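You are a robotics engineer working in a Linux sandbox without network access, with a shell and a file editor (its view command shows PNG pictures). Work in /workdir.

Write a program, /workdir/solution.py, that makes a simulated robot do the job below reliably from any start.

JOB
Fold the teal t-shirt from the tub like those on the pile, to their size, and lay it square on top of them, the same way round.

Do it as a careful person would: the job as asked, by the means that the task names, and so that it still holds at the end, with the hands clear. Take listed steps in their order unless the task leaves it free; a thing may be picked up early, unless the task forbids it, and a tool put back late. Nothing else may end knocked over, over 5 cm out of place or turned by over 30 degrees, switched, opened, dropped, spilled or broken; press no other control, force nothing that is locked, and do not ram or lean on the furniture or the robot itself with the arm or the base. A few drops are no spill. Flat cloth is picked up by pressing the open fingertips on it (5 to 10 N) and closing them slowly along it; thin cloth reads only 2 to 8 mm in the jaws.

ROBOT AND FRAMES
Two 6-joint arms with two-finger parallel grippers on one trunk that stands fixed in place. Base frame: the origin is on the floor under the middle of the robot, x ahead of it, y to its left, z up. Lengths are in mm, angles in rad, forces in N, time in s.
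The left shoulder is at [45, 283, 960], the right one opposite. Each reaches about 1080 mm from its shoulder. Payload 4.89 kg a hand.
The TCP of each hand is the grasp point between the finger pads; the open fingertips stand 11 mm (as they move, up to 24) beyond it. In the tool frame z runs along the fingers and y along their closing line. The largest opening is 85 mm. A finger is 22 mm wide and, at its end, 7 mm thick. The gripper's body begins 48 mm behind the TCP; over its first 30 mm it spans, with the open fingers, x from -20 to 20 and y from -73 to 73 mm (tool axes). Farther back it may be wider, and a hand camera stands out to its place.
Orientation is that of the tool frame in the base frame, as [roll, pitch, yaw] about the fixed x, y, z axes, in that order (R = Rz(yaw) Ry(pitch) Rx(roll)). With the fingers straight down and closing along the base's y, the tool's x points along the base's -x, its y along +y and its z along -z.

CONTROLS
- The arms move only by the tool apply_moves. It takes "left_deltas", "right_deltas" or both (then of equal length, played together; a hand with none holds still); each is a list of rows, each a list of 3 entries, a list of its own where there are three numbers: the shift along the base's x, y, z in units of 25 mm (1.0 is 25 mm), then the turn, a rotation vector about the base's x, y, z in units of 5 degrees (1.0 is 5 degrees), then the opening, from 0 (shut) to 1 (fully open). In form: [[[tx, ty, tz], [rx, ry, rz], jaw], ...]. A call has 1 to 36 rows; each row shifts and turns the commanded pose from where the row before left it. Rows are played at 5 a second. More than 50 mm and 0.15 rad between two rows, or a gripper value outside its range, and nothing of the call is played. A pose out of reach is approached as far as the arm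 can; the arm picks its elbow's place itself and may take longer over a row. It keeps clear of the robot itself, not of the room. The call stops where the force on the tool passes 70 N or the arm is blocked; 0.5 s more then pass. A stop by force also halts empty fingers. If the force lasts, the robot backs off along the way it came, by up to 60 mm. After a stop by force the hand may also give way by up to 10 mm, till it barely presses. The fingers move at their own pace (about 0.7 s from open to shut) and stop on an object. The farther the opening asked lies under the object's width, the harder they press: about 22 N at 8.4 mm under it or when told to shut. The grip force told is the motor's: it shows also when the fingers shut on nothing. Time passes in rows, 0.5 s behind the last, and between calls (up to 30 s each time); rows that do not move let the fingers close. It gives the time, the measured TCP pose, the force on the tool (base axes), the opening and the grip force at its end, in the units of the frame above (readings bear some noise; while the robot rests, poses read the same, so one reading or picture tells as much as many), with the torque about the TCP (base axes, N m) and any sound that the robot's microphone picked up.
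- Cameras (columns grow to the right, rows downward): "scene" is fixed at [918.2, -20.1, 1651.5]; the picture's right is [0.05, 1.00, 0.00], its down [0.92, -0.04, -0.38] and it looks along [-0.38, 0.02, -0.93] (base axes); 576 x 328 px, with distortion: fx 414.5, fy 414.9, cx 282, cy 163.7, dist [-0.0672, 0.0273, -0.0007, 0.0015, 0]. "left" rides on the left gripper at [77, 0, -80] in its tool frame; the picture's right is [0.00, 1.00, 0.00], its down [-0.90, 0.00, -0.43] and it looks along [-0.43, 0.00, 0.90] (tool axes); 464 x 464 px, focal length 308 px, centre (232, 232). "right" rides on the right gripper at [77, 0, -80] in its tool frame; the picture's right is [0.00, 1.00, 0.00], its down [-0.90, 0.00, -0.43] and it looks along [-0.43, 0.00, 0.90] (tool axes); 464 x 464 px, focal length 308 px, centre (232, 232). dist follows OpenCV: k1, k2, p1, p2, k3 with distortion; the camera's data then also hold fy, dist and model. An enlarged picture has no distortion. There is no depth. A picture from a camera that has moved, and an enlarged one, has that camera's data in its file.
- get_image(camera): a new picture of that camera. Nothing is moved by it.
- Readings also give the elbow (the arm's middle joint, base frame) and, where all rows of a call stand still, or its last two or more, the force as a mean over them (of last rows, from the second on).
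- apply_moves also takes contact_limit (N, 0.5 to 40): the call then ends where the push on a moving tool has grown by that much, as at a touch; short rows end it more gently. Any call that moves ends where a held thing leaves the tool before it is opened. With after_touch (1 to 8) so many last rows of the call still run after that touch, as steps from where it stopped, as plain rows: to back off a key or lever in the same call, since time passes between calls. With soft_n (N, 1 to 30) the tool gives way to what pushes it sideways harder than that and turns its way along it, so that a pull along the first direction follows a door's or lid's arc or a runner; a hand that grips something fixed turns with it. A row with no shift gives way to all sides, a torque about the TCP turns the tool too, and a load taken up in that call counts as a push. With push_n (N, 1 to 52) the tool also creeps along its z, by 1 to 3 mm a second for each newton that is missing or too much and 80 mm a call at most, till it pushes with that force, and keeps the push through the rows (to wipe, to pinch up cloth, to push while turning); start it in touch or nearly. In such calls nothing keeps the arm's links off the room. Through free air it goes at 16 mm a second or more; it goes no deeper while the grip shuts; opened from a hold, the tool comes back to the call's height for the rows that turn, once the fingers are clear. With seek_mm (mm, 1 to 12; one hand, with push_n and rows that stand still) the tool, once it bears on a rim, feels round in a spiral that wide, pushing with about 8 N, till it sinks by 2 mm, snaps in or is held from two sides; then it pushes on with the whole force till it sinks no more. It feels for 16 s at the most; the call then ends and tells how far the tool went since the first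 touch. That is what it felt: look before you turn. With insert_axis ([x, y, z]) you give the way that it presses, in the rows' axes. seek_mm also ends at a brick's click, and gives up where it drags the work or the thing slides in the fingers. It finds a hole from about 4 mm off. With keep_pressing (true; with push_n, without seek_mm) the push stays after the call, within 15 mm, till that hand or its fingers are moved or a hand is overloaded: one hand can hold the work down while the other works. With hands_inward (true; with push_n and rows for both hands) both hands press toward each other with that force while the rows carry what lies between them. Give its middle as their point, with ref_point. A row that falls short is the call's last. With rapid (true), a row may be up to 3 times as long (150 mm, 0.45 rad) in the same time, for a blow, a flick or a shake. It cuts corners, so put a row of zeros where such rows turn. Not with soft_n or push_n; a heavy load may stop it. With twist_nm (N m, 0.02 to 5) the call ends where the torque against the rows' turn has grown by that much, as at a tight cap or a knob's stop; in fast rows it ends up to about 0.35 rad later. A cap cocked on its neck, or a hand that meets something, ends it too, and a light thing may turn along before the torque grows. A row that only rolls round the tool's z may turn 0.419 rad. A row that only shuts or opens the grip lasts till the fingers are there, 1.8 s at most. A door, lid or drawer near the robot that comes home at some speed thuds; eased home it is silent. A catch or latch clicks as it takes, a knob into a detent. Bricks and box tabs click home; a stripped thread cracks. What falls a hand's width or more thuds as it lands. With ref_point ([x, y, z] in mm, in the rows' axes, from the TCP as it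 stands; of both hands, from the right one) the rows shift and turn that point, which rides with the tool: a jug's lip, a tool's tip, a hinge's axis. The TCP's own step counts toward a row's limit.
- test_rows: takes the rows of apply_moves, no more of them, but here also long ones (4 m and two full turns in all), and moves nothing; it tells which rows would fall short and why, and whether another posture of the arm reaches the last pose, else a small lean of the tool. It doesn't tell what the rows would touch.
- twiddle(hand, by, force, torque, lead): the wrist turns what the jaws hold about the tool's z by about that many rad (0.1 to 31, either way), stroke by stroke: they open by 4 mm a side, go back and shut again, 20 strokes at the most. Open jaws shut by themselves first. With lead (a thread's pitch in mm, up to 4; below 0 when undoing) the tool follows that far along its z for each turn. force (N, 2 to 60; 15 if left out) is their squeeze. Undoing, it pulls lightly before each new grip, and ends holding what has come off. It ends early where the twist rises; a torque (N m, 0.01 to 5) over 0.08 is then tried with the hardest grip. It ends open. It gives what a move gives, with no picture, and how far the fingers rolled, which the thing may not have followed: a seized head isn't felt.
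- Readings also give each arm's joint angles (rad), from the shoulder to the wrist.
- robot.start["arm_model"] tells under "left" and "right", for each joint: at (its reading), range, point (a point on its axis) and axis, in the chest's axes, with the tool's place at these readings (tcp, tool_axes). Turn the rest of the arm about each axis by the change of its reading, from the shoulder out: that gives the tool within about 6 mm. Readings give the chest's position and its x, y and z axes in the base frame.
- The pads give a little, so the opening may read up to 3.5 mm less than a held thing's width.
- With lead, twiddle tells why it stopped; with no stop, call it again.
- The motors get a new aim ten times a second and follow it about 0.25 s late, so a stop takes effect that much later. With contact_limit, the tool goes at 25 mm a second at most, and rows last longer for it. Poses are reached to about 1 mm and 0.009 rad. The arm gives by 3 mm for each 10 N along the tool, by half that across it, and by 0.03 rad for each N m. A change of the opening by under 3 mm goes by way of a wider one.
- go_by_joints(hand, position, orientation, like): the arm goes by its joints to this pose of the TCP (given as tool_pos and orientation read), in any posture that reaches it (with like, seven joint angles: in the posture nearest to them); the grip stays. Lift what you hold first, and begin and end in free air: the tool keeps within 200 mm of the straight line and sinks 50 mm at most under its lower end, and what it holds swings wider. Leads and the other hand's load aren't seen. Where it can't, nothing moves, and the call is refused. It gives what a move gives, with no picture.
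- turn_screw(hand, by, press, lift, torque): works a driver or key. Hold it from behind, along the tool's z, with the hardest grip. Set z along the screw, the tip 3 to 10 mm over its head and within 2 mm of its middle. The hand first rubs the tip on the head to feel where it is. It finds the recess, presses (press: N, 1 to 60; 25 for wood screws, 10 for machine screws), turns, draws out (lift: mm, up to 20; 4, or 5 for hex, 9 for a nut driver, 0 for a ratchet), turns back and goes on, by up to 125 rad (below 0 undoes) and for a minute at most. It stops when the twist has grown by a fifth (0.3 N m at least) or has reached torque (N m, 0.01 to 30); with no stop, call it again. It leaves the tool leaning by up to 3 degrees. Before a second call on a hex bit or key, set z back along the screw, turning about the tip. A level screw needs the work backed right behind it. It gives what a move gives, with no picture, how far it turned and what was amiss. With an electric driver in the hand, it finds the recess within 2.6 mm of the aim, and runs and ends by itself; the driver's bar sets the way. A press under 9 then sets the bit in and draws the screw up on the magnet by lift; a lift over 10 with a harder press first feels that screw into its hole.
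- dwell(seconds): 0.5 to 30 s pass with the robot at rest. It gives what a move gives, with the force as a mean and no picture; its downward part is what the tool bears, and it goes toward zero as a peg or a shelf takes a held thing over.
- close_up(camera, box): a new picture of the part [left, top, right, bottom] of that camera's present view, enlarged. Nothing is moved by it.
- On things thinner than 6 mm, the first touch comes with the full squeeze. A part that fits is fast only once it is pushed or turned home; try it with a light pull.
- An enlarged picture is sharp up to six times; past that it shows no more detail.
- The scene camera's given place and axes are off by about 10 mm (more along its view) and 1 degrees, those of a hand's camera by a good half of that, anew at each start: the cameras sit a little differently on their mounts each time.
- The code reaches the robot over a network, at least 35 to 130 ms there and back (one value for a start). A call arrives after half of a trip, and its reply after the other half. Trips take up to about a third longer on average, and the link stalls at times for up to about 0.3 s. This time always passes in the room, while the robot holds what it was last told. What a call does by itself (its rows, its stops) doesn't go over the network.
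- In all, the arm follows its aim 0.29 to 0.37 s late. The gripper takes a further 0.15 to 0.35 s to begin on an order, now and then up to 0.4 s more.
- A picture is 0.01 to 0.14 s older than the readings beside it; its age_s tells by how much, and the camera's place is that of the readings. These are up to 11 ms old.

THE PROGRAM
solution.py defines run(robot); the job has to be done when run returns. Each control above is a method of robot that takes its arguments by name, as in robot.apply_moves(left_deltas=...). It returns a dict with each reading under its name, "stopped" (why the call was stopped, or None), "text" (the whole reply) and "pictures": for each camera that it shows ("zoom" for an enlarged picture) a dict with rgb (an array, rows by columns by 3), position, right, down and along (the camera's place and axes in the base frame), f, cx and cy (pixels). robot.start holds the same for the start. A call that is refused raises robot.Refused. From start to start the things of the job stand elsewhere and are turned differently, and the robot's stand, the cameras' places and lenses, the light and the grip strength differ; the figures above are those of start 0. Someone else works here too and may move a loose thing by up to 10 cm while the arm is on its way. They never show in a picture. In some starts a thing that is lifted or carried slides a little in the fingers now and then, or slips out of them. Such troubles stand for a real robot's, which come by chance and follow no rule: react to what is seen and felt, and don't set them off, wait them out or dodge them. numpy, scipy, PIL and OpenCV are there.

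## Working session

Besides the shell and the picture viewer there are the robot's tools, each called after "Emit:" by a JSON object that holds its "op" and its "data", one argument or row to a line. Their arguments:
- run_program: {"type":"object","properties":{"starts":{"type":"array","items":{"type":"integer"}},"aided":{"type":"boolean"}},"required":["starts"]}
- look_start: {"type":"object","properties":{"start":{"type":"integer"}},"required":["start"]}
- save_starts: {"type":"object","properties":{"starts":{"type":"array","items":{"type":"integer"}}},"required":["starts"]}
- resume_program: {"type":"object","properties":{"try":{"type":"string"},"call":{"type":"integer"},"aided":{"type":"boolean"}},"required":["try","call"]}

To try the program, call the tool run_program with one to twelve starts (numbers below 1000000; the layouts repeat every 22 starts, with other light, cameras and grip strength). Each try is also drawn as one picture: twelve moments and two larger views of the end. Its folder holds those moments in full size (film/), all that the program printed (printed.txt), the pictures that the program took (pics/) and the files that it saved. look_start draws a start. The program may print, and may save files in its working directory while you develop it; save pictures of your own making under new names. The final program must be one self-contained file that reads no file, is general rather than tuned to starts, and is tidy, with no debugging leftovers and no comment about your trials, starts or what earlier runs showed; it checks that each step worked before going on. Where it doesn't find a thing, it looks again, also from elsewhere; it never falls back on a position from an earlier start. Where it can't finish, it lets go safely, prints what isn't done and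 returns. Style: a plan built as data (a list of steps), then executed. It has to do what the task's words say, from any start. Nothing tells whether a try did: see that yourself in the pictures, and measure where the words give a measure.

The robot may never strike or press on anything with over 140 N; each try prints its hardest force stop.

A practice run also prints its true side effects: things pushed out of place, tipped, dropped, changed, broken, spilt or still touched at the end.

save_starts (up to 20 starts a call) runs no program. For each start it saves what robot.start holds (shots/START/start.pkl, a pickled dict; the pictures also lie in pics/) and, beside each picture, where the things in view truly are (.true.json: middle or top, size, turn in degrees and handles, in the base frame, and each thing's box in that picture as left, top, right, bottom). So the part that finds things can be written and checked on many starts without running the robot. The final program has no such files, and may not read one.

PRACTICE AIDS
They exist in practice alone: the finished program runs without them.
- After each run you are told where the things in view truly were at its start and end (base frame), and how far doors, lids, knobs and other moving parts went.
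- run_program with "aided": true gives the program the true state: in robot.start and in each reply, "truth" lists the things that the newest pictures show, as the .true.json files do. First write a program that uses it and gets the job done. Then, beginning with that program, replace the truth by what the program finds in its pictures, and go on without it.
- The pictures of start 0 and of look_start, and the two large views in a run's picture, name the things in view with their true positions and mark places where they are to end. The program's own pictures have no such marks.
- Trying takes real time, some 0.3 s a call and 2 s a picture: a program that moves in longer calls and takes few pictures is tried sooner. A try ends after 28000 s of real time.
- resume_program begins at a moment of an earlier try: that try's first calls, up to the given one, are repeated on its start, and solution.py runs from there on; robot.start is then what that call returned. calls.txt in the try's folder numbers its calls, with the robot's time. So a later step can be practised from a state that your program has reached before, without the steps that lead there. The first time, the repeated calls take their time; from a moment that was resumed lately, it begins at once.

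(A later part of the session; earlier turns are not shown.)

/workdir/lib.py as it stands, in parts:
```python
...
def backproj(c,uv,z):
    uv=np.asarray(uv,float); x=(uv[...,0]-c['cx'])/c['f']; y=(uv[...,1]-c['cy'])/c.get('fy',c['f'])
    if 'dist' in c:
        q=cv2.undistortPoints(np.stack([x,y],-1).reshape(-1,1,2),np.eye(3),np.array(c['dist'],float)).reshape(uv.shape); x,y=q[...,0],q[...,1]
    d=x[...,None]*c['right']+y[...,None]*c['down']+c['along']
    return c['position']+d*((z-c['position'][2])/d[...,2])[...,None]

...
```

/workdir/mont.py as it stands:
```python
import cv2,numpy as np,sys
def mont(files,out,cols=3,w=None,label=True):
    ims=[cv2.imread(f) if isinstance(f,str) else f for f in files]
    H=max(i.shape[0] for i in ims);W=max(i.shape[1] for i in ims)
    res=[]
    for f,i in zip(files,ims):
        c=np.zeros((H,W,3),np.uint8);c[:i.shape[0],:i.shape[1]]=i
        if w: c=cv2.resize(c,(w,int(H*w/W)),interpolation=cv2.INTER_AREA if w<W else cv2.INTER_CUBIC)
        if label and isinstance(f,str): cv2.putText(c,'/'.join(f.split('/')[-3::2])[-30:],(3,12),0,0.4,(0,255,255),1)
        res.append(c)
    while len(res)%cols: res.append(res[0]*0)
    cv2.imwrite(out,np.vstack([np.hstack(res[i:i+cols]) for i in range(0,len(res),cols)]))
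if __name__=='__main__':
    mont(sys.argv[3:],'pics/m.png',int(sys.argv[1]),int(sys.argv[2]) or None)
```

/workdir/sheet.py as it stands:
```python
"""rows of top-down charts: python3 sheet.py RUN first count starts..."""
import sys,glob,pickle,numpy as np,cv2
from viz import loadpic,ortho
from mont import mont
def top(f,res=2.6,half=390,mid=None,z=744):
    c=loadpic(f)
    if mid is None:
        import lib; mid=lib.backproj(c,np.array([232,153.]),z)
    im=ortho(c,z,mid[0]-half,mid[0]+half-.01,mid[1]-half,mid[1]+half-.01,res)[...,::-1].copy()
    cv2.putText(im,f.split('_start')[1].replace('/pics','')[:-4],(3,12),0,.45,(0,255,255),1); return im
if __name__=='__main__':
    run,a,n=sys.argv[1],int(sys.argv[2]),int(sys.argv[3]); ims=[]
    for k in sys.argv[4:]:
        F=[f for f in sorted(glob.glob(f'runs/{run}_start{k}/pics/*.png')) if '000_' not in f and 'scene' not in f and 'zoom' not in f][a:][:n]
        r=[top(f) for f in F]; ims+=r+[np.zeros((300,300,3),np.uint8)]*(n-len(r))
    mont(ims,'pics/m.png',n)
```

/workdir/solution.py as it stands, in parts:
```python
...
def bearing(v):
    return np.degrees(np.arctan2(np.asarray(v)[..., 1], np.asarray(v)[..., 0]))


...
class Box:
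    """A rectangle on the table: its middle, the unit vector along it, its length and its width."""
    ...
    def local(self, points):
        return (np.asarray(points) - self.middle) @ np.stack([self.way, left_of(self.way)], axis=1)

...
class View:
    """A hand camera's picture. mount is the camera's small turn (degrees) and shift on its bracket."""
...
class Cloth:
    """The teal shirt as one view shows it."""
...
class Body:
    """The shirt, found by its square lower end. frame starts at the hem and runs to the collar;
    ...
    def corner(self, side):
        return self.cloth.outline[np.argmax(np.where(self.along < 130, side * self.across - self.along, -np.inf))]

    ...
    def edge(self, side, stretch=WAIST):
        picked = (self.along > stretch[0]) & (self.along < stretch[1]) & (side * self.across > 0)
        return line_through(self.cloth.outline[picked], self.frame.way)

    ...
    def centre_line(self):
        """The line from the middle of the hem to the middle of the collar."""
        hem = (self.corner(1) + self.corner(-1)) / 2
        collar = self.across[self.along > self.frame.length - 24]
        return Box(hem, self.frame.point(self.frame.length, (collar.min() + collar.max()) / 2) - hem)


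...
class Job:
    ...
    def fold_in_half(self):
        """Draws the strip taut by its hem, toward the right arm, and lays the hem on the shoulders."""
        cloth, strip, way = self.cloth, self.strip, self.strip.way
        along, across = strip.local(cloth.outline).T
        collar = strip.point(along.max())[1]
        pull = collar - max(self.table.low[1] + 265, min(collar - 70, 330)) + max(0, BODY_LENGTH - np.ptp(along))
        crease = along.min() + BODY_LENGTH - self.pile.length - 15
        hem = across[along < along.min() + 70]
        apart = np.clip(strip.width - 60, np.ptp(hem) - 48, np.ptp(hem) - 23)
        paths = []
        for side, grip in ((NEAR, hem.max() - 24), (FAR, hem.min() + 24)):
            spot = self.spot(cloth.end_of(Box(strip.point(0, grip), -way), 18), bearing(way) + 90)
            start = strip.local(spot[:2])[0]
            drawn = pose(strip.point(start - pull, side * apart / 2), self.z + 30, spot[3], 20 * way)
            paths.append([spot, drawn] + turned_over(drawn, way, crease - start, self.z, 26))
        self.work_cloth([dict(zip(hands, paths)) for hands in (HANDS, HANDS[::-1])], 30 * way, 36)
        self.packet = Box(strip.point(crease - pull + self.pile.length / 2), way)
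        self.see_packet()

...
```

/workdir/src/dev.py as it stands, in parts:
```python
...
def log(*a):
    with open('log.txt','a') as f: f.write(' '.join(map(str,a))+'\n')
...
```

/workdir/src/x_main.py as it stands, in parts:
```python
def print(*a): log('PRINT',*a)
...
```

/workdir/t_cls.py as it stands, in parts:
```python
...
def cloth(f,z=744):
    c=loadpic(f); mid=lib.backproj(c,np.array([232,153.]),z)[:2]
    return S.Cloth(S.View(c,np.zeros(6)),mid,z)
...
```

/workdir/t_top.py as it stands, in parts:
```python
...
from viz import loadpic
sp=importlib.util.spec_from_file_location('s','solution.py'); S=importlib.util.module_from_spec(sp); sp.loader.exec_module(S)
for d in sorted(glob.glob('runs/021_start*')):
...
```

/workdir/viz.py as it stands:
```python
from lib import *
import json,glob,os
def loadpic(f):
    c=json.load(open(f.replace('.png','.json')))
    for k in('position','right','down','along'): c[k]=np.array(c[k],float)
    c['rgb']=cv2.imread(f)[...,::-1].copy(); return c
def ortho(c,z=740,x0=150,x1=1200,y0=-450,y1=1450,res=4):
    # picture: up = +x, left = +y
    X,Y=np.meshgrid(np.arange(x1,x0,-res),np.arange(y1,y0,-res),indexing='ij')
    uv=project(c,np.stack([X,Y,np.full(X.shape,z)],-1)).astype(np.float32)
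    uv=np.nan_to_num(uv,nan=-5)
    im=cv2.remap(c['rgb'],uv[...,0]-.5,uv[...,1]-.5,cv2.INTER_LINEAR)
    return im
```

View /workdir/pics/m.png

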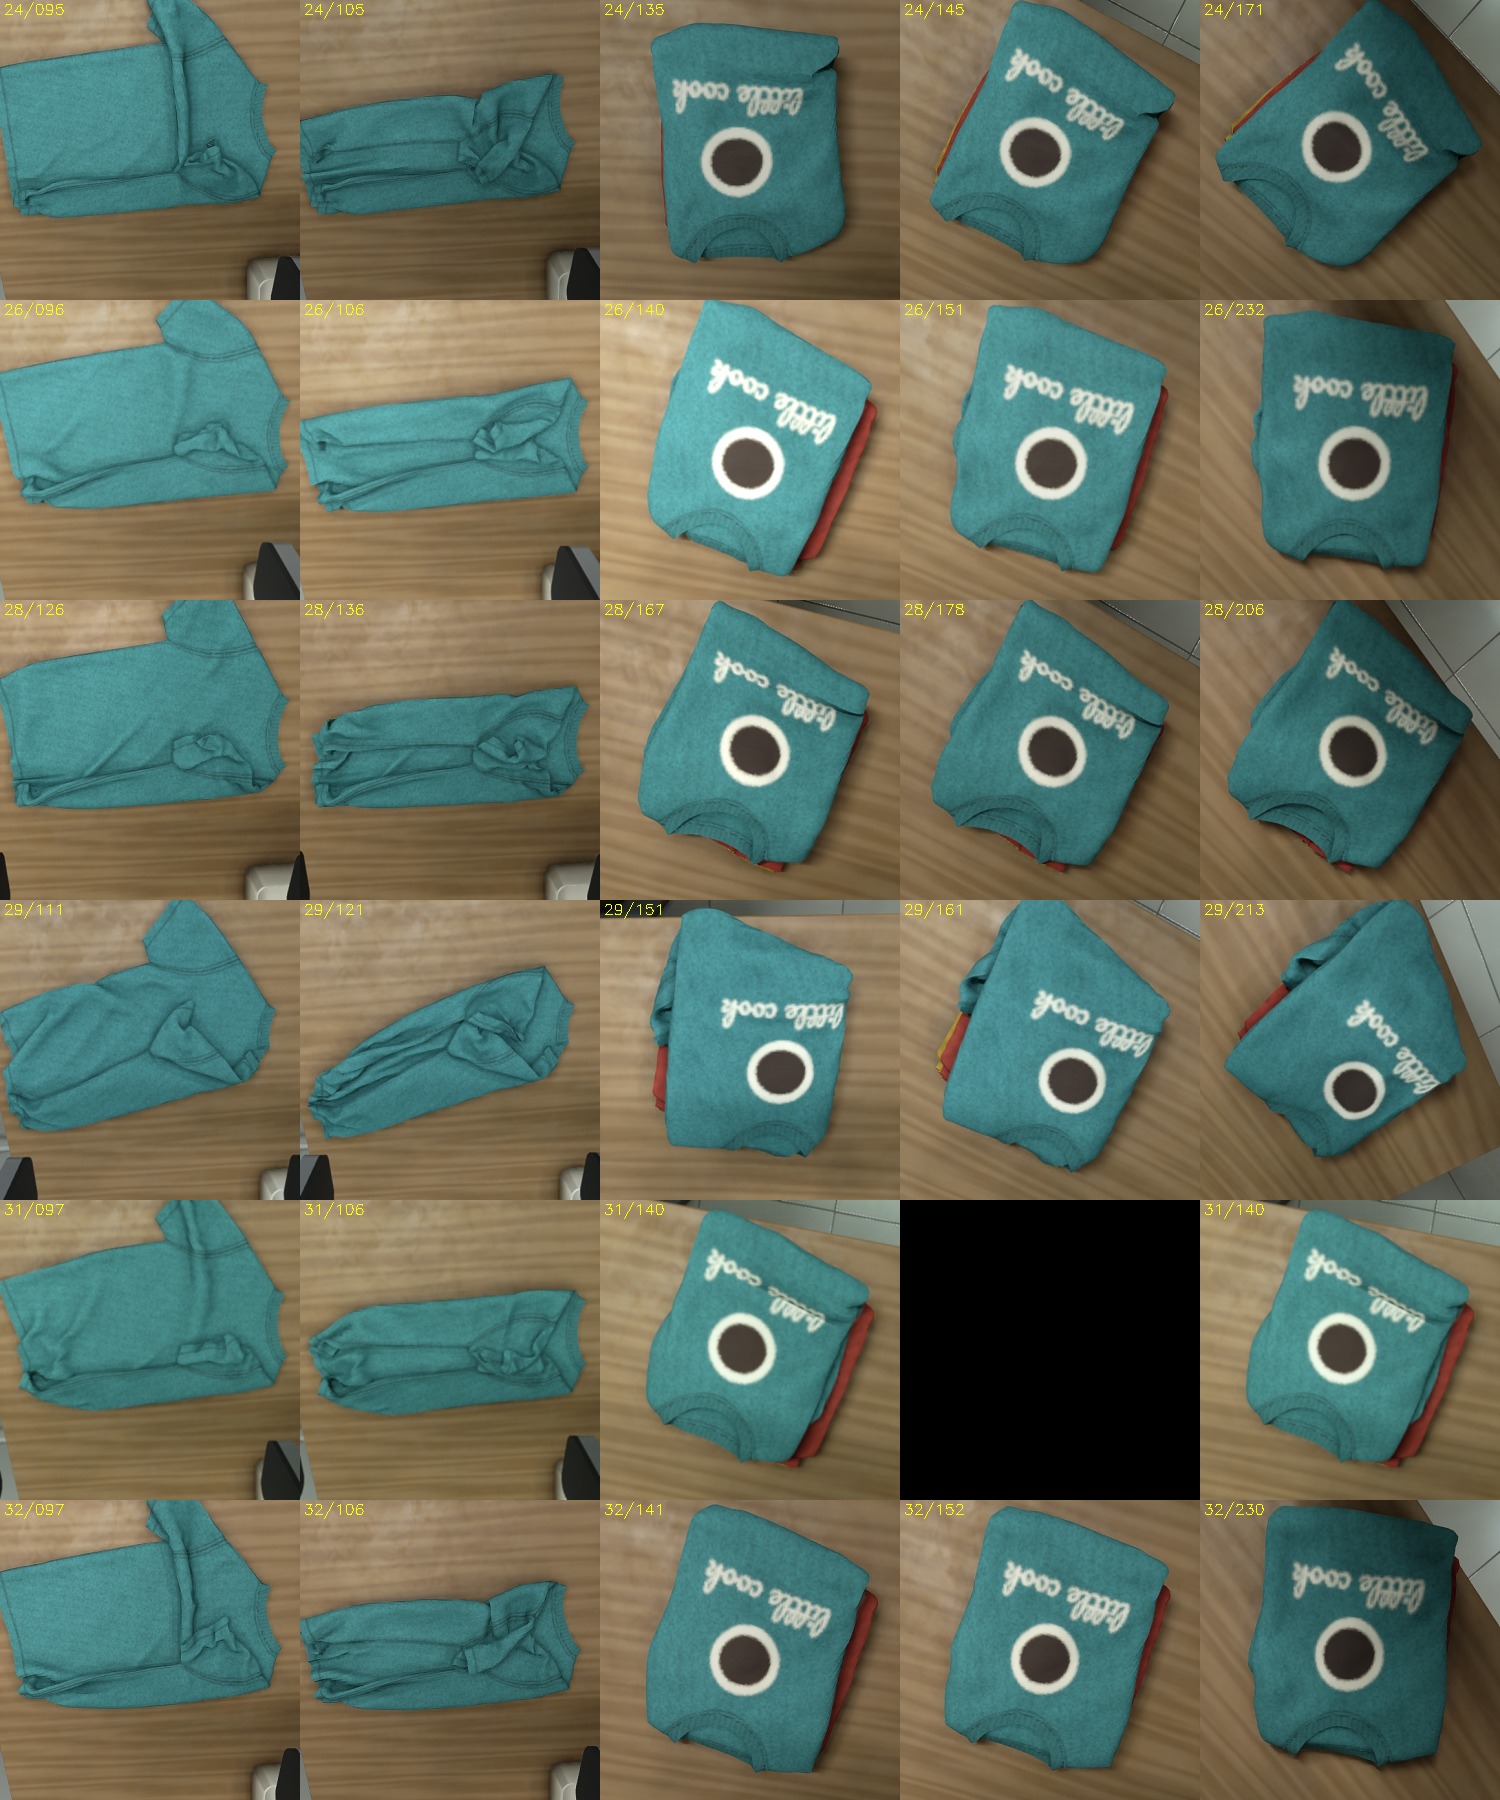

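```bash
cd /workdir; for k in 24 26 28 29 32; do echo == $k; awk '/STAGE slide the pile back/{c++} c==1||c==2' runs/023_start$k/log.txt | grep '^#' | grep -v 'pic\|zoom\|dwell' | sed 's/(\[\[.*//' | cut -c1-190 | head -12; done; echo; for k in 33 36 37 38 39 40; do echo $k $(grep -c 'not back in' runs/023_start$k/log.txt) $(grep VARIANT runs/023_start$k/log.txt); done; echo; awk '/STAGE put the pile back/{c++} c==1' runs/021_start13/log.txt | grep '^#' | sed 's/(\[\[.*//' | cut -c1-190 | head -6;  awk '/STAGE bring/{c++} c==1' runs/023_start24/log.txt | grep '^#' | sed 's/(\[\[.*//' | cut -c1-190 | head -8; ls runs/023_start24/film
```

```text
== 24
#108 t=292.2 real=3572 n=2 l=[458,429,1129] F=[0,0,1] w=85.4 r=[430,-410,1101] F=[0,0,0] w=34.3  
#110 t=294.8 real=3577 n=9 l=[428,260,844] F=[0,0,0] w=85.4  
#111 t=298.9 real=3582 n=6 contact_limit l=[430,260,759] F=[0,0,0] w=85.4  
#112 t=301.7 real=3629 n=17 l=[396,479,765] F=[-1,-1,3] w=86.1 stopped in row 12 (left hand): the force on the tool passed  stops so far: 1, the hardest at 70 N stopped in row 12 (left hand)
#113 t=303.6 real=3637 n=6 l=[388,448,914] F=[0,0,0] w=85.2  stops so far: 1, the hardest at 70 N 
#114 t=305.5 real=3639 n=6 l=[445,603,1129] F=[1,0,0] w=85.2 r=[430,-410,1102] F=[0,-1,0] w=34.3  stops so far: 1, the hardest at 70 N 
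#118 t=308.4 real=3644 n=2 l=[444,603,1129] F=[-1,1,0] w=85.2 r=[430,-410,1102] F=[0,-1,0] w=42.8  stops so far: 1, the hardest at 70 N 
#119 t=309.6 real=3646 n=2 l=[444,603,1129] F=[0,1,0] w=85.2 r=[430,-410,1102] F=[-1,0,0] w=42.8  stops so far: 1, the hardest at 70 N 
#120 t=310.7 real=3647 n=2 l=[440,615,1129] F=[0,0,0] w=85.2 r=[430,-410,1103] F=[0,0,0] w=42.8  stops so far: 1, the hardest at 70 N 
#122 t=312.9 real=3651 n=7 l=[401,431,844] F=[-2,0,0] w=85.2  stops so far: 1, the hardest at 70 N 
#123 t=317.0 real=3656 n=6 contact_limit l=[402,431,760] F=[0,1,-2] w=85.2  stops so far: 1, the hardest at 70 N 
#124 t=319.5 real=3696 n=11 l=[394,592,764] F=[0,-1,2] w=85.9 stopped in row 10 (left hand): the force on the tool passed  stops so far: 2, the hardest at 70 N stopped in row 10 (left hand):
== 26
#111 t=282.1 real=3159 n=2 l=[484,475,1128] F=[1,0,0] w=84.9 r=[429,-311,1106] F=[0,0,0] w=34.6  
#113 t=284.6 real=3163 n=8 l=[403,307,844] F=[1,-1,0] w=84.9  
#114 t=288.8 real=3167 n=6 contact_limit l=[404,308,760] F=[-1,-1,0] w=84.9  
#115 t=294.9 real=3279 n=6 contact_limit l=[455,430,759] F=[1,-1,-1] w=85.3  
#116 t=298.9 real=3384 n=6 contact_limit l=[484,498,760] F=[0,0,0] w=84.8 stopped in row 4 (left hand): the force on the tool changed  stopped in row 4 (left hand): the force on the tool cha
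#117 t=300.8 real=3402 n=6 l=[500,468,908] F=[0,0,-1] w=84.8  
#118 t=302.9 real=3405 n=7 l=[518,612,1128] F=[-1,0,0] w=84.8 r=[430,-310,1106] F=[0,-1,0] w=34.6  
#122 t=305.8 real=3410 n=2 l=[518,612,1128] F=[1,-1,0] w=84.8 r=[430,-310,1106] F=[0,0,0] w=42.4  
#123 t=307.0 real=3412 n=2 l=[518,612,1128] F=[0,0,-1] w=84.8 r=[430,-310,1106] F=[0,0,0] w=42.4  
#124 t=308.1 real=3413 n=2 l=[502,633,1128] F=[0,0,-1] w=84.8 r=[430,-310,1107] F=[0,1,0] w=42.4  
#126 t=310.7 real=3417 n=8 l=[485,451,847] F=[0,-1,0] w=84.8  
#127 t=315.0 real=3423 n=6 contact_limit l=[487,451,758] F=[0,-1,0] w=84.8  
== 28
#134 t=347.6 real=4022 n=2 l=[447,501,1128] F=[-1,0,1] w=84.7 r=[431,-356,1102] F=[-1,-1,-1] w=34.6  
#136 t=350.1 real=4025 n=8 l=[376,330,843] F=[0,0,0] w=84.7  
#137 t=354.3 real=4027 n=6 contact_limit l=[374,332,760] F=[0,0,0] w=84.7  
#138 t=360.3 real=4081 n=6 contact_limit l=[403,461,761] F=[0,-2,4] w=85.9  
#139 t=362.2 real=4102 n=6 contact_limit l=[406,484,759] F=[0,0,-1] w=84.8 stopped in row 2 (left hand): the force on the tool changed  stopped in row 2 (left hand): the force on the tool ch
#140 t=364.2 real=4109 n=6 l=[408,452,910] F=[0,0,0] w=84.8  
#141 t=366.2 real=4111 n=6 l=[452,615,1127] F=[-1,0,0] w=84.8 r=[430,-355,1103] F=[0,0,0] w=34.6  
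#145 t=369.2 real=4116 n=2 l=[452,615,1127] F=[1,1,-1] w=84.8 r=[430,-356,1103] F=[0,0,0] w=42.4  
#146 t=370.3 real=4117 n=2 l=[452,615,1127] F=[0,0,-1] w=84.8 r=[430,-356,1103] F=[0,-1,0] w=42.4  
#147 t=371.6 real=4118 n=2 l=[450,614,1129] F=[0,0,0] w=84.8 r=[430,-354,1103] F=[0,-1,0] w=42.4  
#149 t=373.9 real=4120 n=7 l=[410,430,843] F=[0,0,0] w=84.8  
#150 t=378.1 real=4123 n=6 contact_limit l=[407,426,760] F=[0,0,0] w=84.8  
== 29
#119 t=310.2 real=3707 n=2 l=[532,416,1129] F=[0,0,-1] w=85.2 r=[431,-105,1105] F=[0,0,0] w=34.0  
#121 t=312.9 real=3712 n=8 l=[441,256,846] F=[1,0,0] w=85.2  
#122 t=317.2 real=3717 n=6 contact_limit l=[446,255,758] F=[0,0,0] w=85.2  
#123 t=320.3 real=3773 n=33 l=[510,497,765] F=[-2,-1,3] w=86.3 stopped in row 13 (left hand): the force on the tool passed  stops so far: 1, the hardest at 70 N stopped in row 13 (left hand)
#124 t=322.4 real=3783 n=6 l=[515,466,915] F=[0,-1,0] w=84.9  stops so far: 1, the hardest at 70 N 
#125 t=324.4 real=3784 n=6 l=[570,667,1128] F=[0,0,0] w=84.9 r=[430,-106,1105] F=[0,0,0] w=34.0  stops so far: 1, the hardest at 70 N 
#129 t=327.4 real=3789 n=2 l=[570,667,1127] F=[0,0,0] w=84.9 r=[430,-106,1105] F=[0,-1,1] w=43.1  stops so far: 1, the hardest at 70 N 
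#130 t=328.7 real=3790 n=2 l=[570,667,1127] F=[-1,0,0] w=84.9 r=[430,-106,1105] F=[0,0,-1] w=43.1  stops so far: 1, the hardest at 70 N 
#131 t=329.9 real=3791 n=2 l=[579,625,1130] F=[1,-1,1] w=84.9 r=[430,-105,1105] F=[0,1,-1] w=43.1  stops so far: 1, the hardest at 70 N 
#133 t=332.5 real=3795 n=8 l=[534,444,842] F=[0,0,-1] w=84.9  stops so far: 1, the hardest at 70 N 
#134 t=336.7 real=3799 n=6 contact_limit l=[537,444,762] F=[1,0,0] w=84.9  stops so far: 1, the hardest at 70 N 
#135 t=339.4 real=3836 n=25 l=[548,633,764] F=[0,-2,4] w=86.4 stopped in row 11 (left hand): the force on the tool passed  stops so far: 2, the hardest at 70 N stopped in row 11 (left hand):
== 32
#111 t=288.5 real=3121 n=2 l=[487,464,1130] F=[0,-1,0] w=84.9 r=[430,-310,1104] F=[0,0,0] w=34.7  
#113 t=291.0 real=3125 n=8 l=[410,298,845] F=[0,0,0] w=84.9  
#114 t=295.3 real=3130 n=6 contact_limit l=[411,295,759] F=[1,0,0] w=84.9  
#115 t=301.4 real=3242 n=6 contact_limit l=[450,423,759] F=[0,-1,1] w=84.9  
#116 t=303.9 real=3303 n=6 contact_limit l=[461,456,760] F=[0,0,0] w=84.9 stopped in row 2 (left hand): the force on the tool changed  stopped in row 2 (left hand): the force on the tool cha
#117 t=305.9 real=3319 n=6 l=[468,424,909] F=[0,1,0] w=84.9  
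#118 t=308.1 real=3322 n=7 l=[507,549,1128] F=[0,0,0] w=84.9 r=[430,-310,1103] F=[0,0,0] w=34.7  
#122 t=310.9 real=3327 n=2 l=[507,549,1128] F=[0,0,0] w=84.9 r=[430,-310,1103] F=[0,0,0] w=42.3  
#123 t=312.0 real=3328 n=2 l=[507,549,1128] F=[0,0,0] w=84.9 r=[430,-310,1103] F=[0,0,-1] w=42.3  
#124 t=313.2 real=3330 n=2 l=[497,592,1128] F=[1,0,0] w=84.9 r=[430,-310,1104] F=[0,0,0] w=42.3  
#126 t=315.8 real=3334 n=8 l=[462,410,843] F=[0,0,0] w=84.9  
#127 t=320.0 real=3339 n=6 contact_limit l=[465,412,760] F=[1,0,0] w=84.9  

33 1 VARIANT tilt 0 fast 25 force None
36 2 VARIANT tilt 35 fast 0 force None
37 6 VARIANT tilt 0 fast 0 force does not lie square
38 1 VARIANT tilt 35 fast 25 force None
39 0 VARIANT tilt 0 fast 0 force None
40 0 VARIANT tilt 35 fast 0 force None

#117 t=304.8 real=4447 n=7 l=[434,325,838] F=[0,0,0] w=85.4  
#118 t=308.8 real=4452 n=6 contact_limit l=[437,325,756] F=[0,0,0] w=85.4  
#119 t=327.5 real=4785 n=20 contact_limit l=[608,731,754] F=[0,0,1] w=85.4  
#120 t=329.4 real=4789 n=6 l=[618,700,904] F=[0,0,0] w=85.4  
#121 t=331.3 real=4792 n=6 l=[612,862,1124] F=[0,0,1] w=85.4 r=[429,-359,1102] F=[0,-1,0] w=33.5  
#122 pic left
#90 t=251.9 real=3180 n=9 l=[454,769,1115] F=[0,1,0] w=85.3 r=[430,-409,1101] F=[0,1,0] w=33.8  
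#91 pic left
#92 t=253.9 real=3185 n=6 l=[465,882,842] F=[0,0,-1] w=85.0  
#93 t=258.2 real=3189 n=6 contact_limit l=[464,882,756] F=[1,0,0] w=85.3  
#94 t=262.1 real=3198 n=16 l=[438,540,754] F=[-1,1,1] w=85.3  
#95 t=264.0 real=3201 n=6 l=[438,572,905] F=[0,0,-1] w=85.3  
#96 t=266.3 real=3204 n=8 l=[478,431,1117] F=[0,0,0] w=85.3 r=[430,-410,1102] F=[-1,0,0] w=33.8  
#97 pic left
00_0s.png
01_19s.png
02_36s.png
03_64s.png
04_85s.png
05_115s.png
06_151s.png
07_184s.png
08_225s.png
09_266s.png
10_319s.png
11_362s.png
```

```bash
cd /workdir; cat > summ.py <<'E'
"""short table of a batch"""
import sys,re,numpy as np
run=sys.argv[1]
for k in sys.argv[2:]:
    L=open(f'runs/{run}_start{k}/log.txt').read().split('\n'); print('==',k,*[l[8:] for l in L if l.startswith('VARIANT')])
    tops=[i for i,l in enumerate(L) if l.startswith('TOP ')]; seen=set()
    for i,l in enumerate(L):
        if l.startswith('BODY') and not L[i+1].startswith('PROFILE'): print('  ',l[5:])
        if l.startswith('PROFILE 1') or l.startswith('PACKET') or l.startswith('STRIP') or 'Traceback' in l: print('  ',l[:170])
        if l.startswith('PRINT') and l[:40] not in seen: seen.add(l[:40]); print('  ',l[:150],'x',sum(m==l for m in L))
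        if l.startswith('GATE') and 'REFUSE' in l: print('  ',l)
        if i in tops[:1]+tops[-1:]:
            red=re.search(r"'red', \[([-\d.]+), ([-\d.]+), [\d.]+\], ([-\d.]+)",L[i-1]); te=re.search(r"TRUE \[([-\d.]+), ([-\d.]+)",l); off=''
            if red and te:
                rx,ry,yaw=map(float,red.groups()); a=np.radians(yaw+90); d=np.array([float(te.group(1))-rx,float(te.group(2))-ry])
                off=f"true off {d@[np.cos(a),np.sin(a)]:.0f},{d@[-np.sin(a),np.cos(a)]:.0f} turn {float(re.search(r'way ([-.0-9]+)',l).group(1))-yaw-90:.1f}"
            print('  ',l.split('TRUE')[0],off)
E
python3 summ.py 023 33 36 37 38 39 40; python3 summ.py 023 24 26 28 29 32 | grep 'TOP\|=='
cat > pk.py <<'E'
"""flat, packet and top side by side"""
import sys,glob,re,cv2,numpy as np
from sheet import top; from mont import mont
run=sys.argv[1]; ims=[]
for k in sys.argv[2:]:
    d=f'runs/{run}_start{k}'; F=[f for f in sorted(glob.glob(d+'/pics/*.png')) if '000_' not in f and 'zoom' not in f and 'scene' not in f]; n=-1; got={}
    for l in open(d+'/log.txt'):
        if re.match(r'#\d+ pic ',l): n+=1
        if l.startswith('STAGE fold the far'): got['flat']=n
        if l.startswith('STAGE fold the shirt in'): got['strip']=n
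        if l.startswith('STAGE bring'): got['packet']=n
        if l.startswith('TOP '): got.setdefault('top',n); got['end']=n
    for key,(res,half,z) in dict(flat=(2.2,330,744),strip=(2.2,330,744),packet=(1.2,180,754),top=(1.2,180,793),end=(1.2,180,793)).items():
        ims.append(cv2.resize(top(F[got[key]],res,half,z=z),(300,300)) if key in got else np.zeros((300,300,3),np.uint8))
mont(ims,'pics/m.png',5)
E
python3 pk.py 023 33 36 37 38 39 40
```

```text
== 33 tilt 0 fast 25 force None
   fill 0.92 [504,106] way 27.0 376x363 A 90 blunt [22, 31] stray [1, 46] slv [79, -75] print 280
   fill 0.97 [595,39] way 96.0 397x340 A 141 blunt [10, 35] stray [5, 3] slv [59, 107] print 1510
   fill 1.00 [619,-3] way 96.0 468x346 A 159 blunt [26, 8] stray [2, 1] slv [93, 43] print 0
   PROFILE 1 15:-77/74 60:-87/78 120:-92/93 180:-94/96 240:-95/98 300:-94/100 360:-93/101 410:-76/98
   GATE the folded shirt has not the pile' [-0.57 -0.17  1.18  0.57  0.91] REFUSE
   GATE the folded shirt has not the pile' [-0.67 -0.15  1.25  0.57  0.87] REFUSE
   TOP [439,496] way -12.5 256x220 out 14 extent [277. 238.] local [-3.  7.] print 1383 [-29.  37.]  true off -15,11 turn 1.5
   GATE the folded shirt has not the pile' [-1.07 -0.62  1.15  0.79  0.57] REFUSE
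   PRINT Could not slide the pile back with the shirt on it: the pile is not back in its place x 1
   TOP [423,873] way 28.9 258x222 out 13 extent [277. 235.] local [-4.  5.] print 1284 [-25.  37.]  true off -15,15 turn -0.1
   GATE the folded shirt has not the pile' [-1.16 -0.71  1.13  0.72  0.55] REFUSE
   PRINT The shirt lies folded on the pile. x 1
== 36 tilt 35 fast 0 force None
   fill 1.00 [353,282] way -6.0 360x346 A 132 blunt [9, 10] stray [1, 2] slv [102, 91] print 5
   fill 1.01 [594,27] way 93.0 449x346 A 164 blunt [9, 11] stray [1, 2] slv [93, 88] print 0
   PROFILE 1 15:-83/104 60:-83/109 120:-88/112 180:-92/109 240:-93/102 300:-94/95 360:-97/96 410:-96/91
   TOP [438,467] way -20.9 249x207 out 13 extent [259. 225.] local [ -1. -12.] print 1521 [-33.   4.]  true off -16,-20 turn -1.9
   PRINT Could not slide the pile back with the shirt on it: the pile is not back in its place x 2
   TOP [490,838] way 23.2 250x208 out 13 extent [259. 227.] local [-0.  0.] print 1443 [-30.   5.]  true off -13,-8 turn 0.2
   PRINT The shirt lies folded on the pile. x 1
== 37 tilt 0 fast 0 force does not lie square
   fill 0.89 [526,52] way 36.0 399x353 A 82 blunt [7, 43] stray [1, 27] slv [42, -132] print 35
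   fill 1.00 [576,14] way 93.0 399x337 A 143 blunt [10, 4] stray [1, 1] slv [83, 58] print 1451
   fill 1.00 [591,-63] way 93.0 457x333 A 160 blunt [28, 13] stray [2, 1] slv [109, 63] print 0
   PROFILE 1 15:-76/44 60:-90/71 120:-94/85 180:-95/90 240:-98/89 300:-99/87 360:-103/86 410:-100/82
   TOP [417,452] way -14.1 233x204 out 11 extent [248. 216.] local [ -0. -14.] print 1354 [-42. -18.]  true off -15,-24 turn -0.1
   PRINT Could not slide the pile back with the shirt on it: the pile is not back in its place x 4
   PRINT Could not put the pile back: the pile is not back in its place x 2
   TOP [441,833] way 9.6 236x207 out 10 extent [252. 215.] local [0. 0.] print 1236 [-39. -19.]  true off -12,-8 turn 0.6
   PRINT Not done: slide the pile back with the shirt on it; have the shirt square on the pile x 1
== 38 tilt 35 fast 25 force None
   fill 1.00 [394,266] way -3.0 365x344 A 133 blunt [8, 6] stray [4, 3] slv [102, 91] print 2
   fill 1.00 [652,37] way 96.0 460x345 A 163 blunt [7, 15] stray [5, 2] slv [94, 67] print 0
   PROFILE 1 15:-74/88 60:-80/93 120:-86/97 180:-93/97 240:-95/93 300:-103/91 360:-109/86 410:-112/83
   TOP [442,475] way -13.4 247x210 out 11 extent [259. 223.] local [0. 0.] print 1539 [-30.  -1.]  true off -12,5 turn 0.6
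   PRINT Could not slide the pile back with the shirt on it: the pile is not back in its place x 1
   TOP [447,859] way 14.4 248x210 out 11 extent [260. 223.] local [-0.  1.] print 1501 [-28.  -1.]  true off -13,7 turn 0.4
   PRINT The shirt lies folded on the pile. x 1
== 39 tilt 0 fast 0 force None
   fill 0.78 [375,212] way -6.0 344x364 A 119 blunt [110, 22] stray [15, 26] slv [64, 121] print 1387
   fill 1.00 [353,173] way -6.0 362x352 A 136 blunt [9, 2] stray [1, 1] slv [108, 87] print 0
   fill 1.00 [618,-76] way 99.0 438x346 A 156 blunt [9, 21] stray [1, 3] slv [83, 78] print 22
   PROFILE 1 15:-98/57 60:-108/72 120:-110/83 180:-110/87 240:-111/88 300:-108/81 360:-123/77 410:-126/79
   TOP [418,409] way -7.9 242x220 out 11 extent [254. 235.] local [-0. -5.] print 1471 [-26.  -1.]  true off -3,-23 turn -0.9
   TOP [424,800] way -10.4 244x223 out 12 extent [258. 237.] local [0. 0.] print 1411 [-23.   0.]  true off -3,-19 turn -0.4
   PRINT The shirt lies folded on the pile. x 1
== 40 tilt 35 fast 0 force None
   fill 1.01 [350,229] way -6.0 363x352 A 135 blunt [6, 5] stray [1, 1] slv [99, 91] print 6
   fill 1.00 [601,-30] way 96.0 446x348 A 160 blunt [3, 25] stray [1, 3] slv [93, 73] print 4
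   PROFILE 1 15:-83/99 60:-94/106 120:-98/106 180:-102/105 240:-104/91 300:-102/85 360:-102/87 410:-99/85
   TOP [441,479] way -18.6 243x203 out 29 extent [273. 237.] local [-1. -1.] print 1438 [-25.   6.]  true off -6,-11 turn 9.4
   GATE the folded shirt has not the pile' [-0.61 -0.05  1.06  0.78  1.22] REFUSE
   GATE the shirt did not land square on t [0.81 1.07] REFUSE
   TOP [494,832] way 33.2 244x206 out 27 extent [273. 238.] local [1. 2.] print 1406 [-25.   5.]  true off -5,-7 turn 10.2
   GATE the folded shirt has not the pile' [-0.64 -0.16  1.06  0.8   1.14] REFUSE
   PRINT The shirt lies folded on the pile. x 1
== 24 tilt 0 fast 25 force None
   TOP [420,428] way 2.9 255x202 out 11 extent [271. 218.] local [-0. -0.] print 1466 [-25. -13.]  true off -17,1 turn 3.9
   TOP [412,762] way -6.3 256x204 out 9 extent [270. 216.] local [-1.  3.] print 1364 [-22. -13.]  true off -17,2 turn 2.7
== 26 tilt 35 fast 0 force does not lie square
   TOP [438,453] way -14.4 252x201 out 8 extent [266. 208.] local [ -5. -18.] print 1573 [-24.   6.]  true off -11,-29 turn 0.6
   TOP [427,842] way 43.6 253x203 out 11 extent [268. 218.] local [-1. -3.] print 1543 [-22.   6.]  true off -6,-16 turn 3.6
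== 28 tilt 0 fast 0 force None
   TOP [406,489] way -7.2 232x216 out 12 extent [256. 228.] local [-4. -5.] print 1243 [-29.   5.]  true off -16,-16 turn 6.8
   TOP [378,803] way 14.8 236x214 out 14 extent [254. 229.] local [-9. -1.] print 1171 [-27.  -1.]  true off -15,-10 turn 3.8
== 29 tilt 35 fast 25 force None
   TOP [497,424] way -9.2 256x206 out 19 extent [278. 235.] local [1. 9.] print 1361 [-14.  36.]  true off -5,6 turn 6.8
   TOP [487,1119] way 6.3 257x210 out 15 extent [274. 232.] local [2. 5.] print 1397 [-11.  41.]  true off 1,2 turn 2.3
== 32 tilt 35 fast 0 force None
   TOP [440,444] way -8.5 253x207 out 13 extent [271. 224.] local [ -4. -18.] print 1447 [-25.   2.]  true off -5,-25 turn 5.5
   TOP [397,846] way 49.2 256x214 out 14 extent [274. 230.] local [-1. -7.] print 1384 [-25.   4.]  true off -4,-13 turn 7.2
```

View /workdir/pics/m.png

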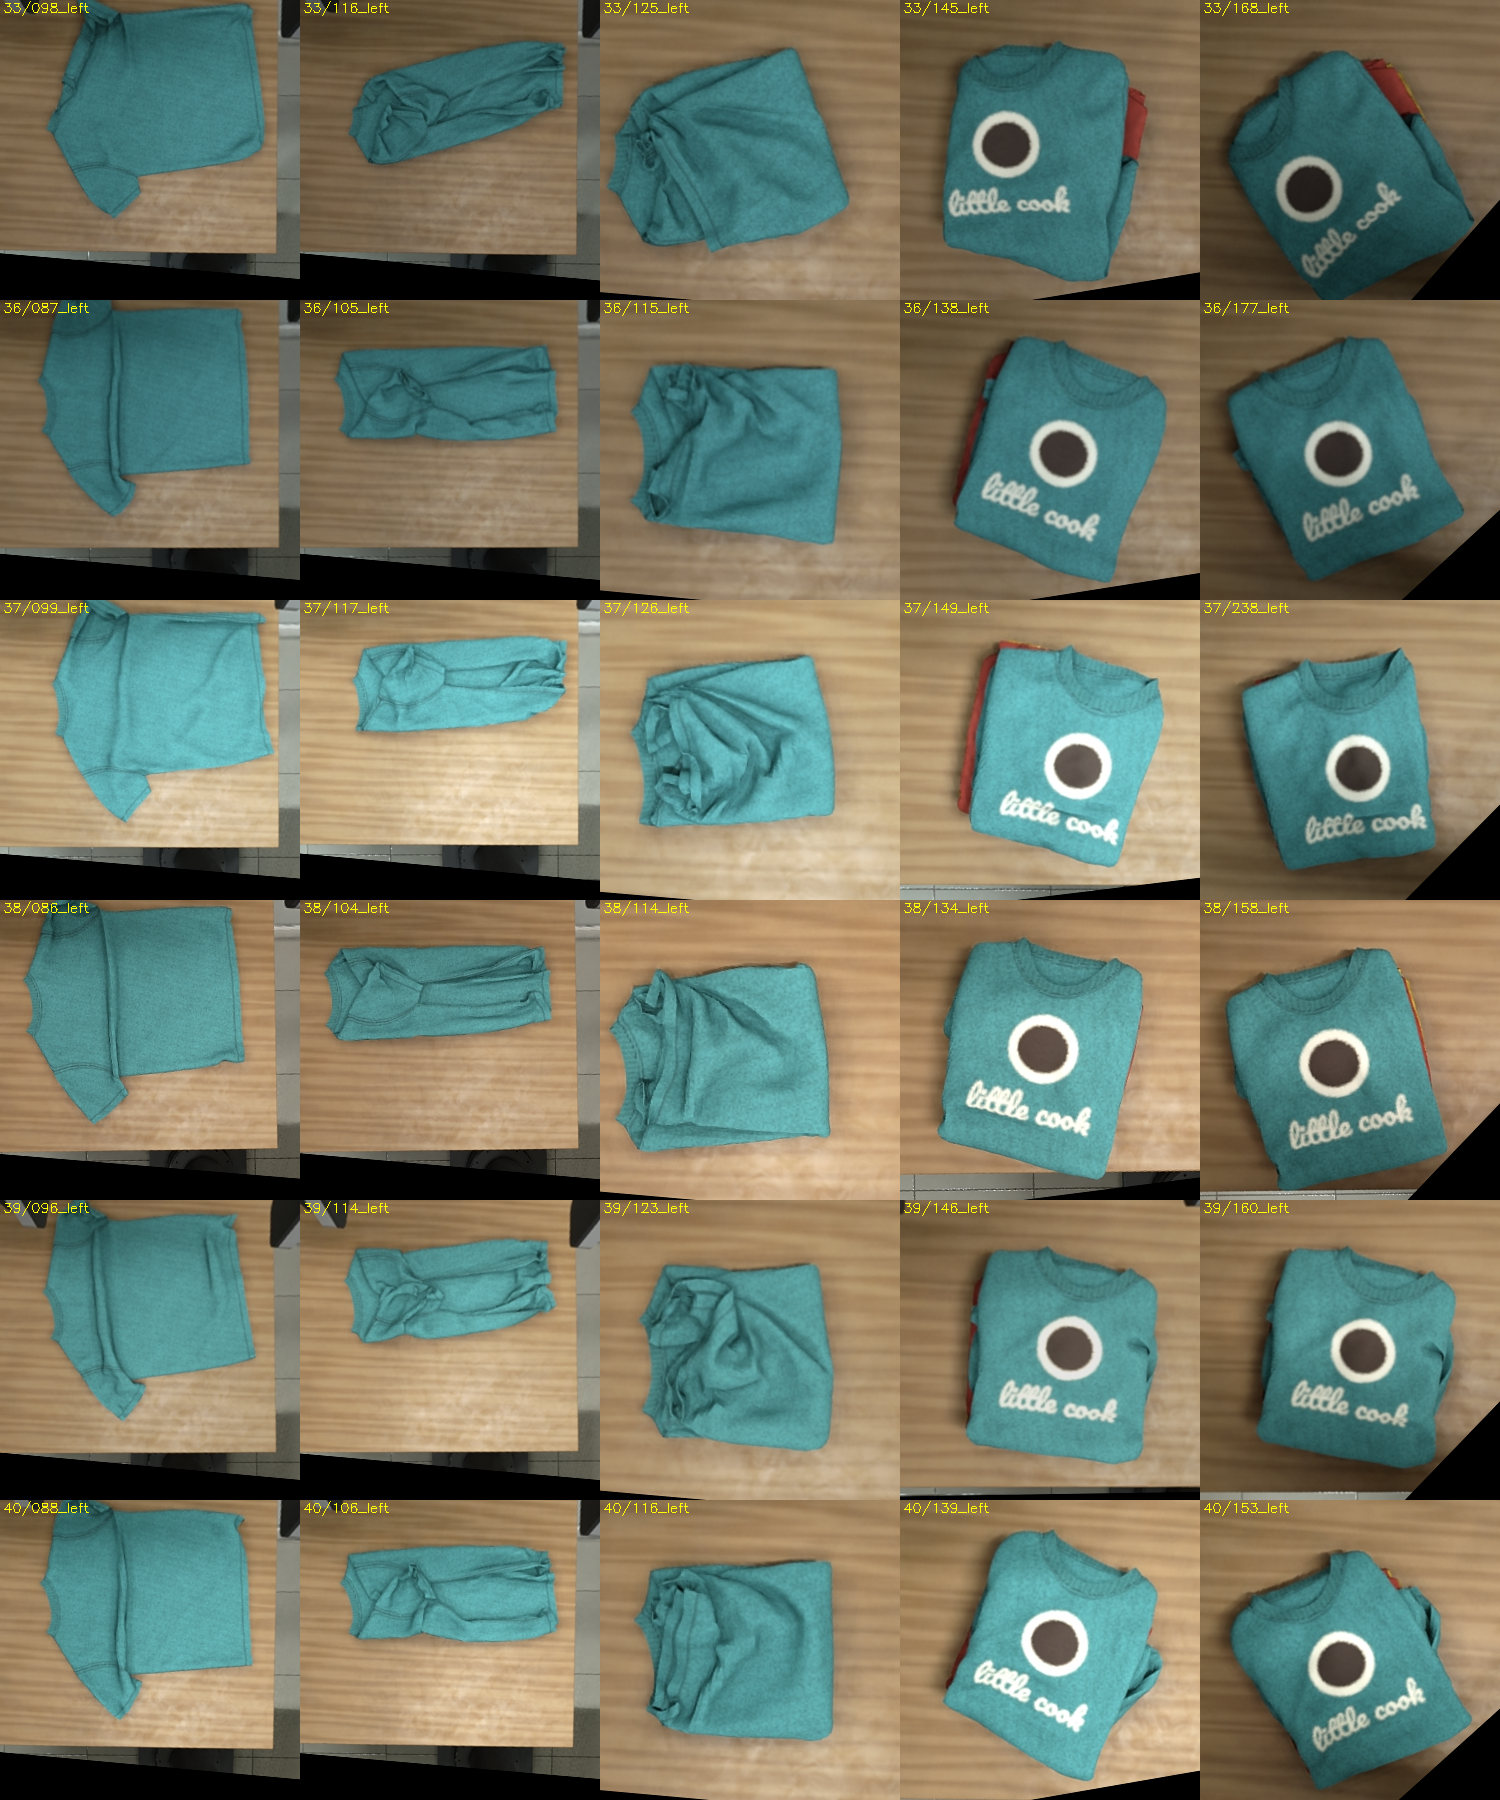

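```bash
cd /workdir; grep -h '^TABLE' runs/023_*/log.txt | cut -c1-60 | tr '\n' ';'; echo; python3 - <<'E'
import glob,re,numpy as np
for d in sorted(glob.glob('runs/02[13]_start*')):
    L=open(d+'/log.txt').read().split('\n'); st=''; out=[]
    for i,l in enumerate(L):
        if l.startswith('STAGE'): st=l[6:11]
        m=re.match(r'#\d+ t=\S+ real=\S+ n=(\d+) contact_limit l=\[(-?\d+),(-?\d+),(\d+)\]',l)
        if m and st in('bring','slide','put t') and 750<int(m.group(4))<766 and re.search(r' w=8[456]',l) and re.search(r',8[34]\d\]',L[i-1]):
            j=i+1; stop=''
            while not re.search(r'l=\[-?\d+,-?\d+,(89|9\d)\d\]',L[j]): stop='STOP' if 'stopped in' in L[j] else stop; z=re.search(r'l=\[-?\d+,-?\d+,(\d+)\]',L[j]).group(1); j+=1
            out.append(f"{st[0]}{int(m.group(4))-751}>{int(z)-751}{stop}")
    print(d[5:],*out)
E
cat > t_line.py <<'E'
import sys,glob,re,importlib.util,numpy as np
from viz import loadpic
import lib
sp=importlib.util.spec_from_file_location('s','solution.py'); S=importlib.util.module_from_spec(sp); sp.loader.exec_module(S)
for d in sorted(glob.glob('runs/02[13]_start*')):
    F=[f for f in sorted(glob.glob(d+'/pics/*.png')) if '000_' not in f and 'zoom' not in f and 'scene' not in f]; n=-1; tr=None
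    for l in open(d+'/log.txt'):
        if re.match(r'#\d+ pic ',l): n+=1
        m=re.search(r'\((\[\[.*\]\]),',l)
        if m: tr=np.array(eval(m.group(1)))[:,:2]
        if l.startswith('STAGE fold the far'):
            p=loadpic(F[n]); v=S.View(p,np.zeros(6)); near=lib.backproj(p,np.array([232,153.]),744)[:2]
            b=S.Body(S.Cloth(v,near,744.)); c=b.centre_line(); true=S.bearing(tr[4]-tr[:2].mean(axis=0))
            e=[b.edge(s,(40,240))[0] for s in(1,-1)]
            sh=[]
            for s in(1,-1):
                al,ac=S.Box(c.middle,e[0].way+e[1].way).local(b.cloth.outline).T
                sh.append(al[abs(ac-s*100)<4].max())
            print(d[5:].ljust(12),'true %.1f'%true,'collar %+.1f'%(S.bearing(c.way)-true),'near %+.1f far %+.1f'%tuple(S.bearing(x.way)-true for x in e),'mean %+.1f'%(S.bearing(e[0].way+e[1].way)-true),'hem %+.1f'%(S.bearing(b.corner(1)-b.corner(-1))-90-true),'shoulders',np.round(sh),'len %.0f'%b.frame.length); break
E
python3 t_line.py
```

```text
021_start0 b4>4 p8>4
021_start1 b5>4 p4>4
021_start12
021_start13 b4>5 p5>3
021_start19 b5>4 p4>5 p5>5
021_start20 b4>5 p5>5
021_start21
021_start3 b6>5 p6>5
021_start5 b4>6 p3>4STOP p14>4
021_start0   true 93.3 collar -3.5 near +5.3 far -5.4 mean -0.0 hem -9.7 shoulders [429. 436.] len 465
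021_start1   true 95.8 collar -3.5 near -0.1 far -4.6 mean -2.4 hem -362.2 shoulders [433. 441.] len 458
021_start12  true 98.5 collar +0.3 near +4.2 far -1.0 mean +1.6 hem -360.5 shoulders [440. 444.] len 466
021_start13  true 95.5 collar -0.0 near +3.2 far -3.4 mean -0.1 hem -359.6 shoulders [427. 429.] len 451
021_start19  true 88.5 collar +0.7 near +3.3 far -3.6 mean -0.1 hem -358.1 shoulders [432. 432.] len 468
021_start20  true 94.0 collar -0.1 near +2.7 far -2.2 mean +0.2 hem -360.1 shoulders [437. 435.] len 460
021_start3   true 95.7 collar +1.2 near +1.4 far -2.5 mean -0.5 hem -360.2 shoulders [442. 432.] len 457
021_start5   true 97.5 collar +2.3 near +4.0 far -2.2 mean +0.9 hem -359.3 shoulders [438. 430.] len 458
021_start7   true 97.2 collar +1.9 near +2.4 far -2.9 mean -0.3 hem -358.0 shoulders [427. 430.] len 446
021_start8   true 102.1 collar -6.7 near -0.7 far -6.6 mean -3.7 hem -12.8 shoulders [407. 402.] len 454
021_start9   true 91.9 collar +5.0 near +6.4 far -5.3 mean +0.6 hem -355.7 shoulders [430. 413.] len 457
023_start24  true 96.8 collar -1.4 near -0.8 far -3.7 mean -2.3 hem -362.3 shoulders [422. 425.] len 451
023_start26  true 92.8 collar +0.5 near +1.7 far -1.9 mean -0.1 hem -358.6 shoulders [447. 442.] len 470
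023_start28  true 94.7 collar -0.7 near +0.2 far -5.9 mean -2.9 hem -362.8 shoulders [452. 438.] len 471
023_start29  true 96.0 collar +7.5 near +5.4 far -5.0 mean +0.2 hem -358.2 shoulders [428. 391.] len 454
023_start31  true 94.8 collar -1.6 near +4.1 far -4.0 mean +0.0 hem -362.2 shoulders [435. 440.] len 454
023_start32  true 96.3 collar -2.4 near -0.4 far -3.5 mean -2.0 hem -361.8 shoulders [416. 427.] len 448
023_start33  true 100.3 collar +4.2 near -1.1 far -4.9 mean -3.0 hem -365.2 shoulders [444. 393.] len 471
023_start36  true 94.1 collar -1.1 near +1.0 far -2.9 mean -0.9 hem -359.6 shoulders [427. 426.] len 454
023_start37  true 96.0 collar -0.7 near +0.5 far -6.0 mean -2.8 hem -361.4 shoulders [452. 437.] len 461
023_start38  true 95.3 collar +1.0 near +2.0 far -2.0 mean -0.0 hem -360.1 shoulders [444. 438.] len 468
023_start39  true 97.9 collar -1.0 near +0.6 far -3.2 mean -1.3 hem -359.8 shoulders [408. 416.] len 433
023_start40  true 95.3 collar -3.6 near -0.6 far -4.9 mean -2.7 hem -361.1 shoulders [419. 426.] len 447Traceback (most recent call last):
  File "<stdin>", line 9, in <module>
AttributeError: 'NoneType' object has no attribute 'group'
```

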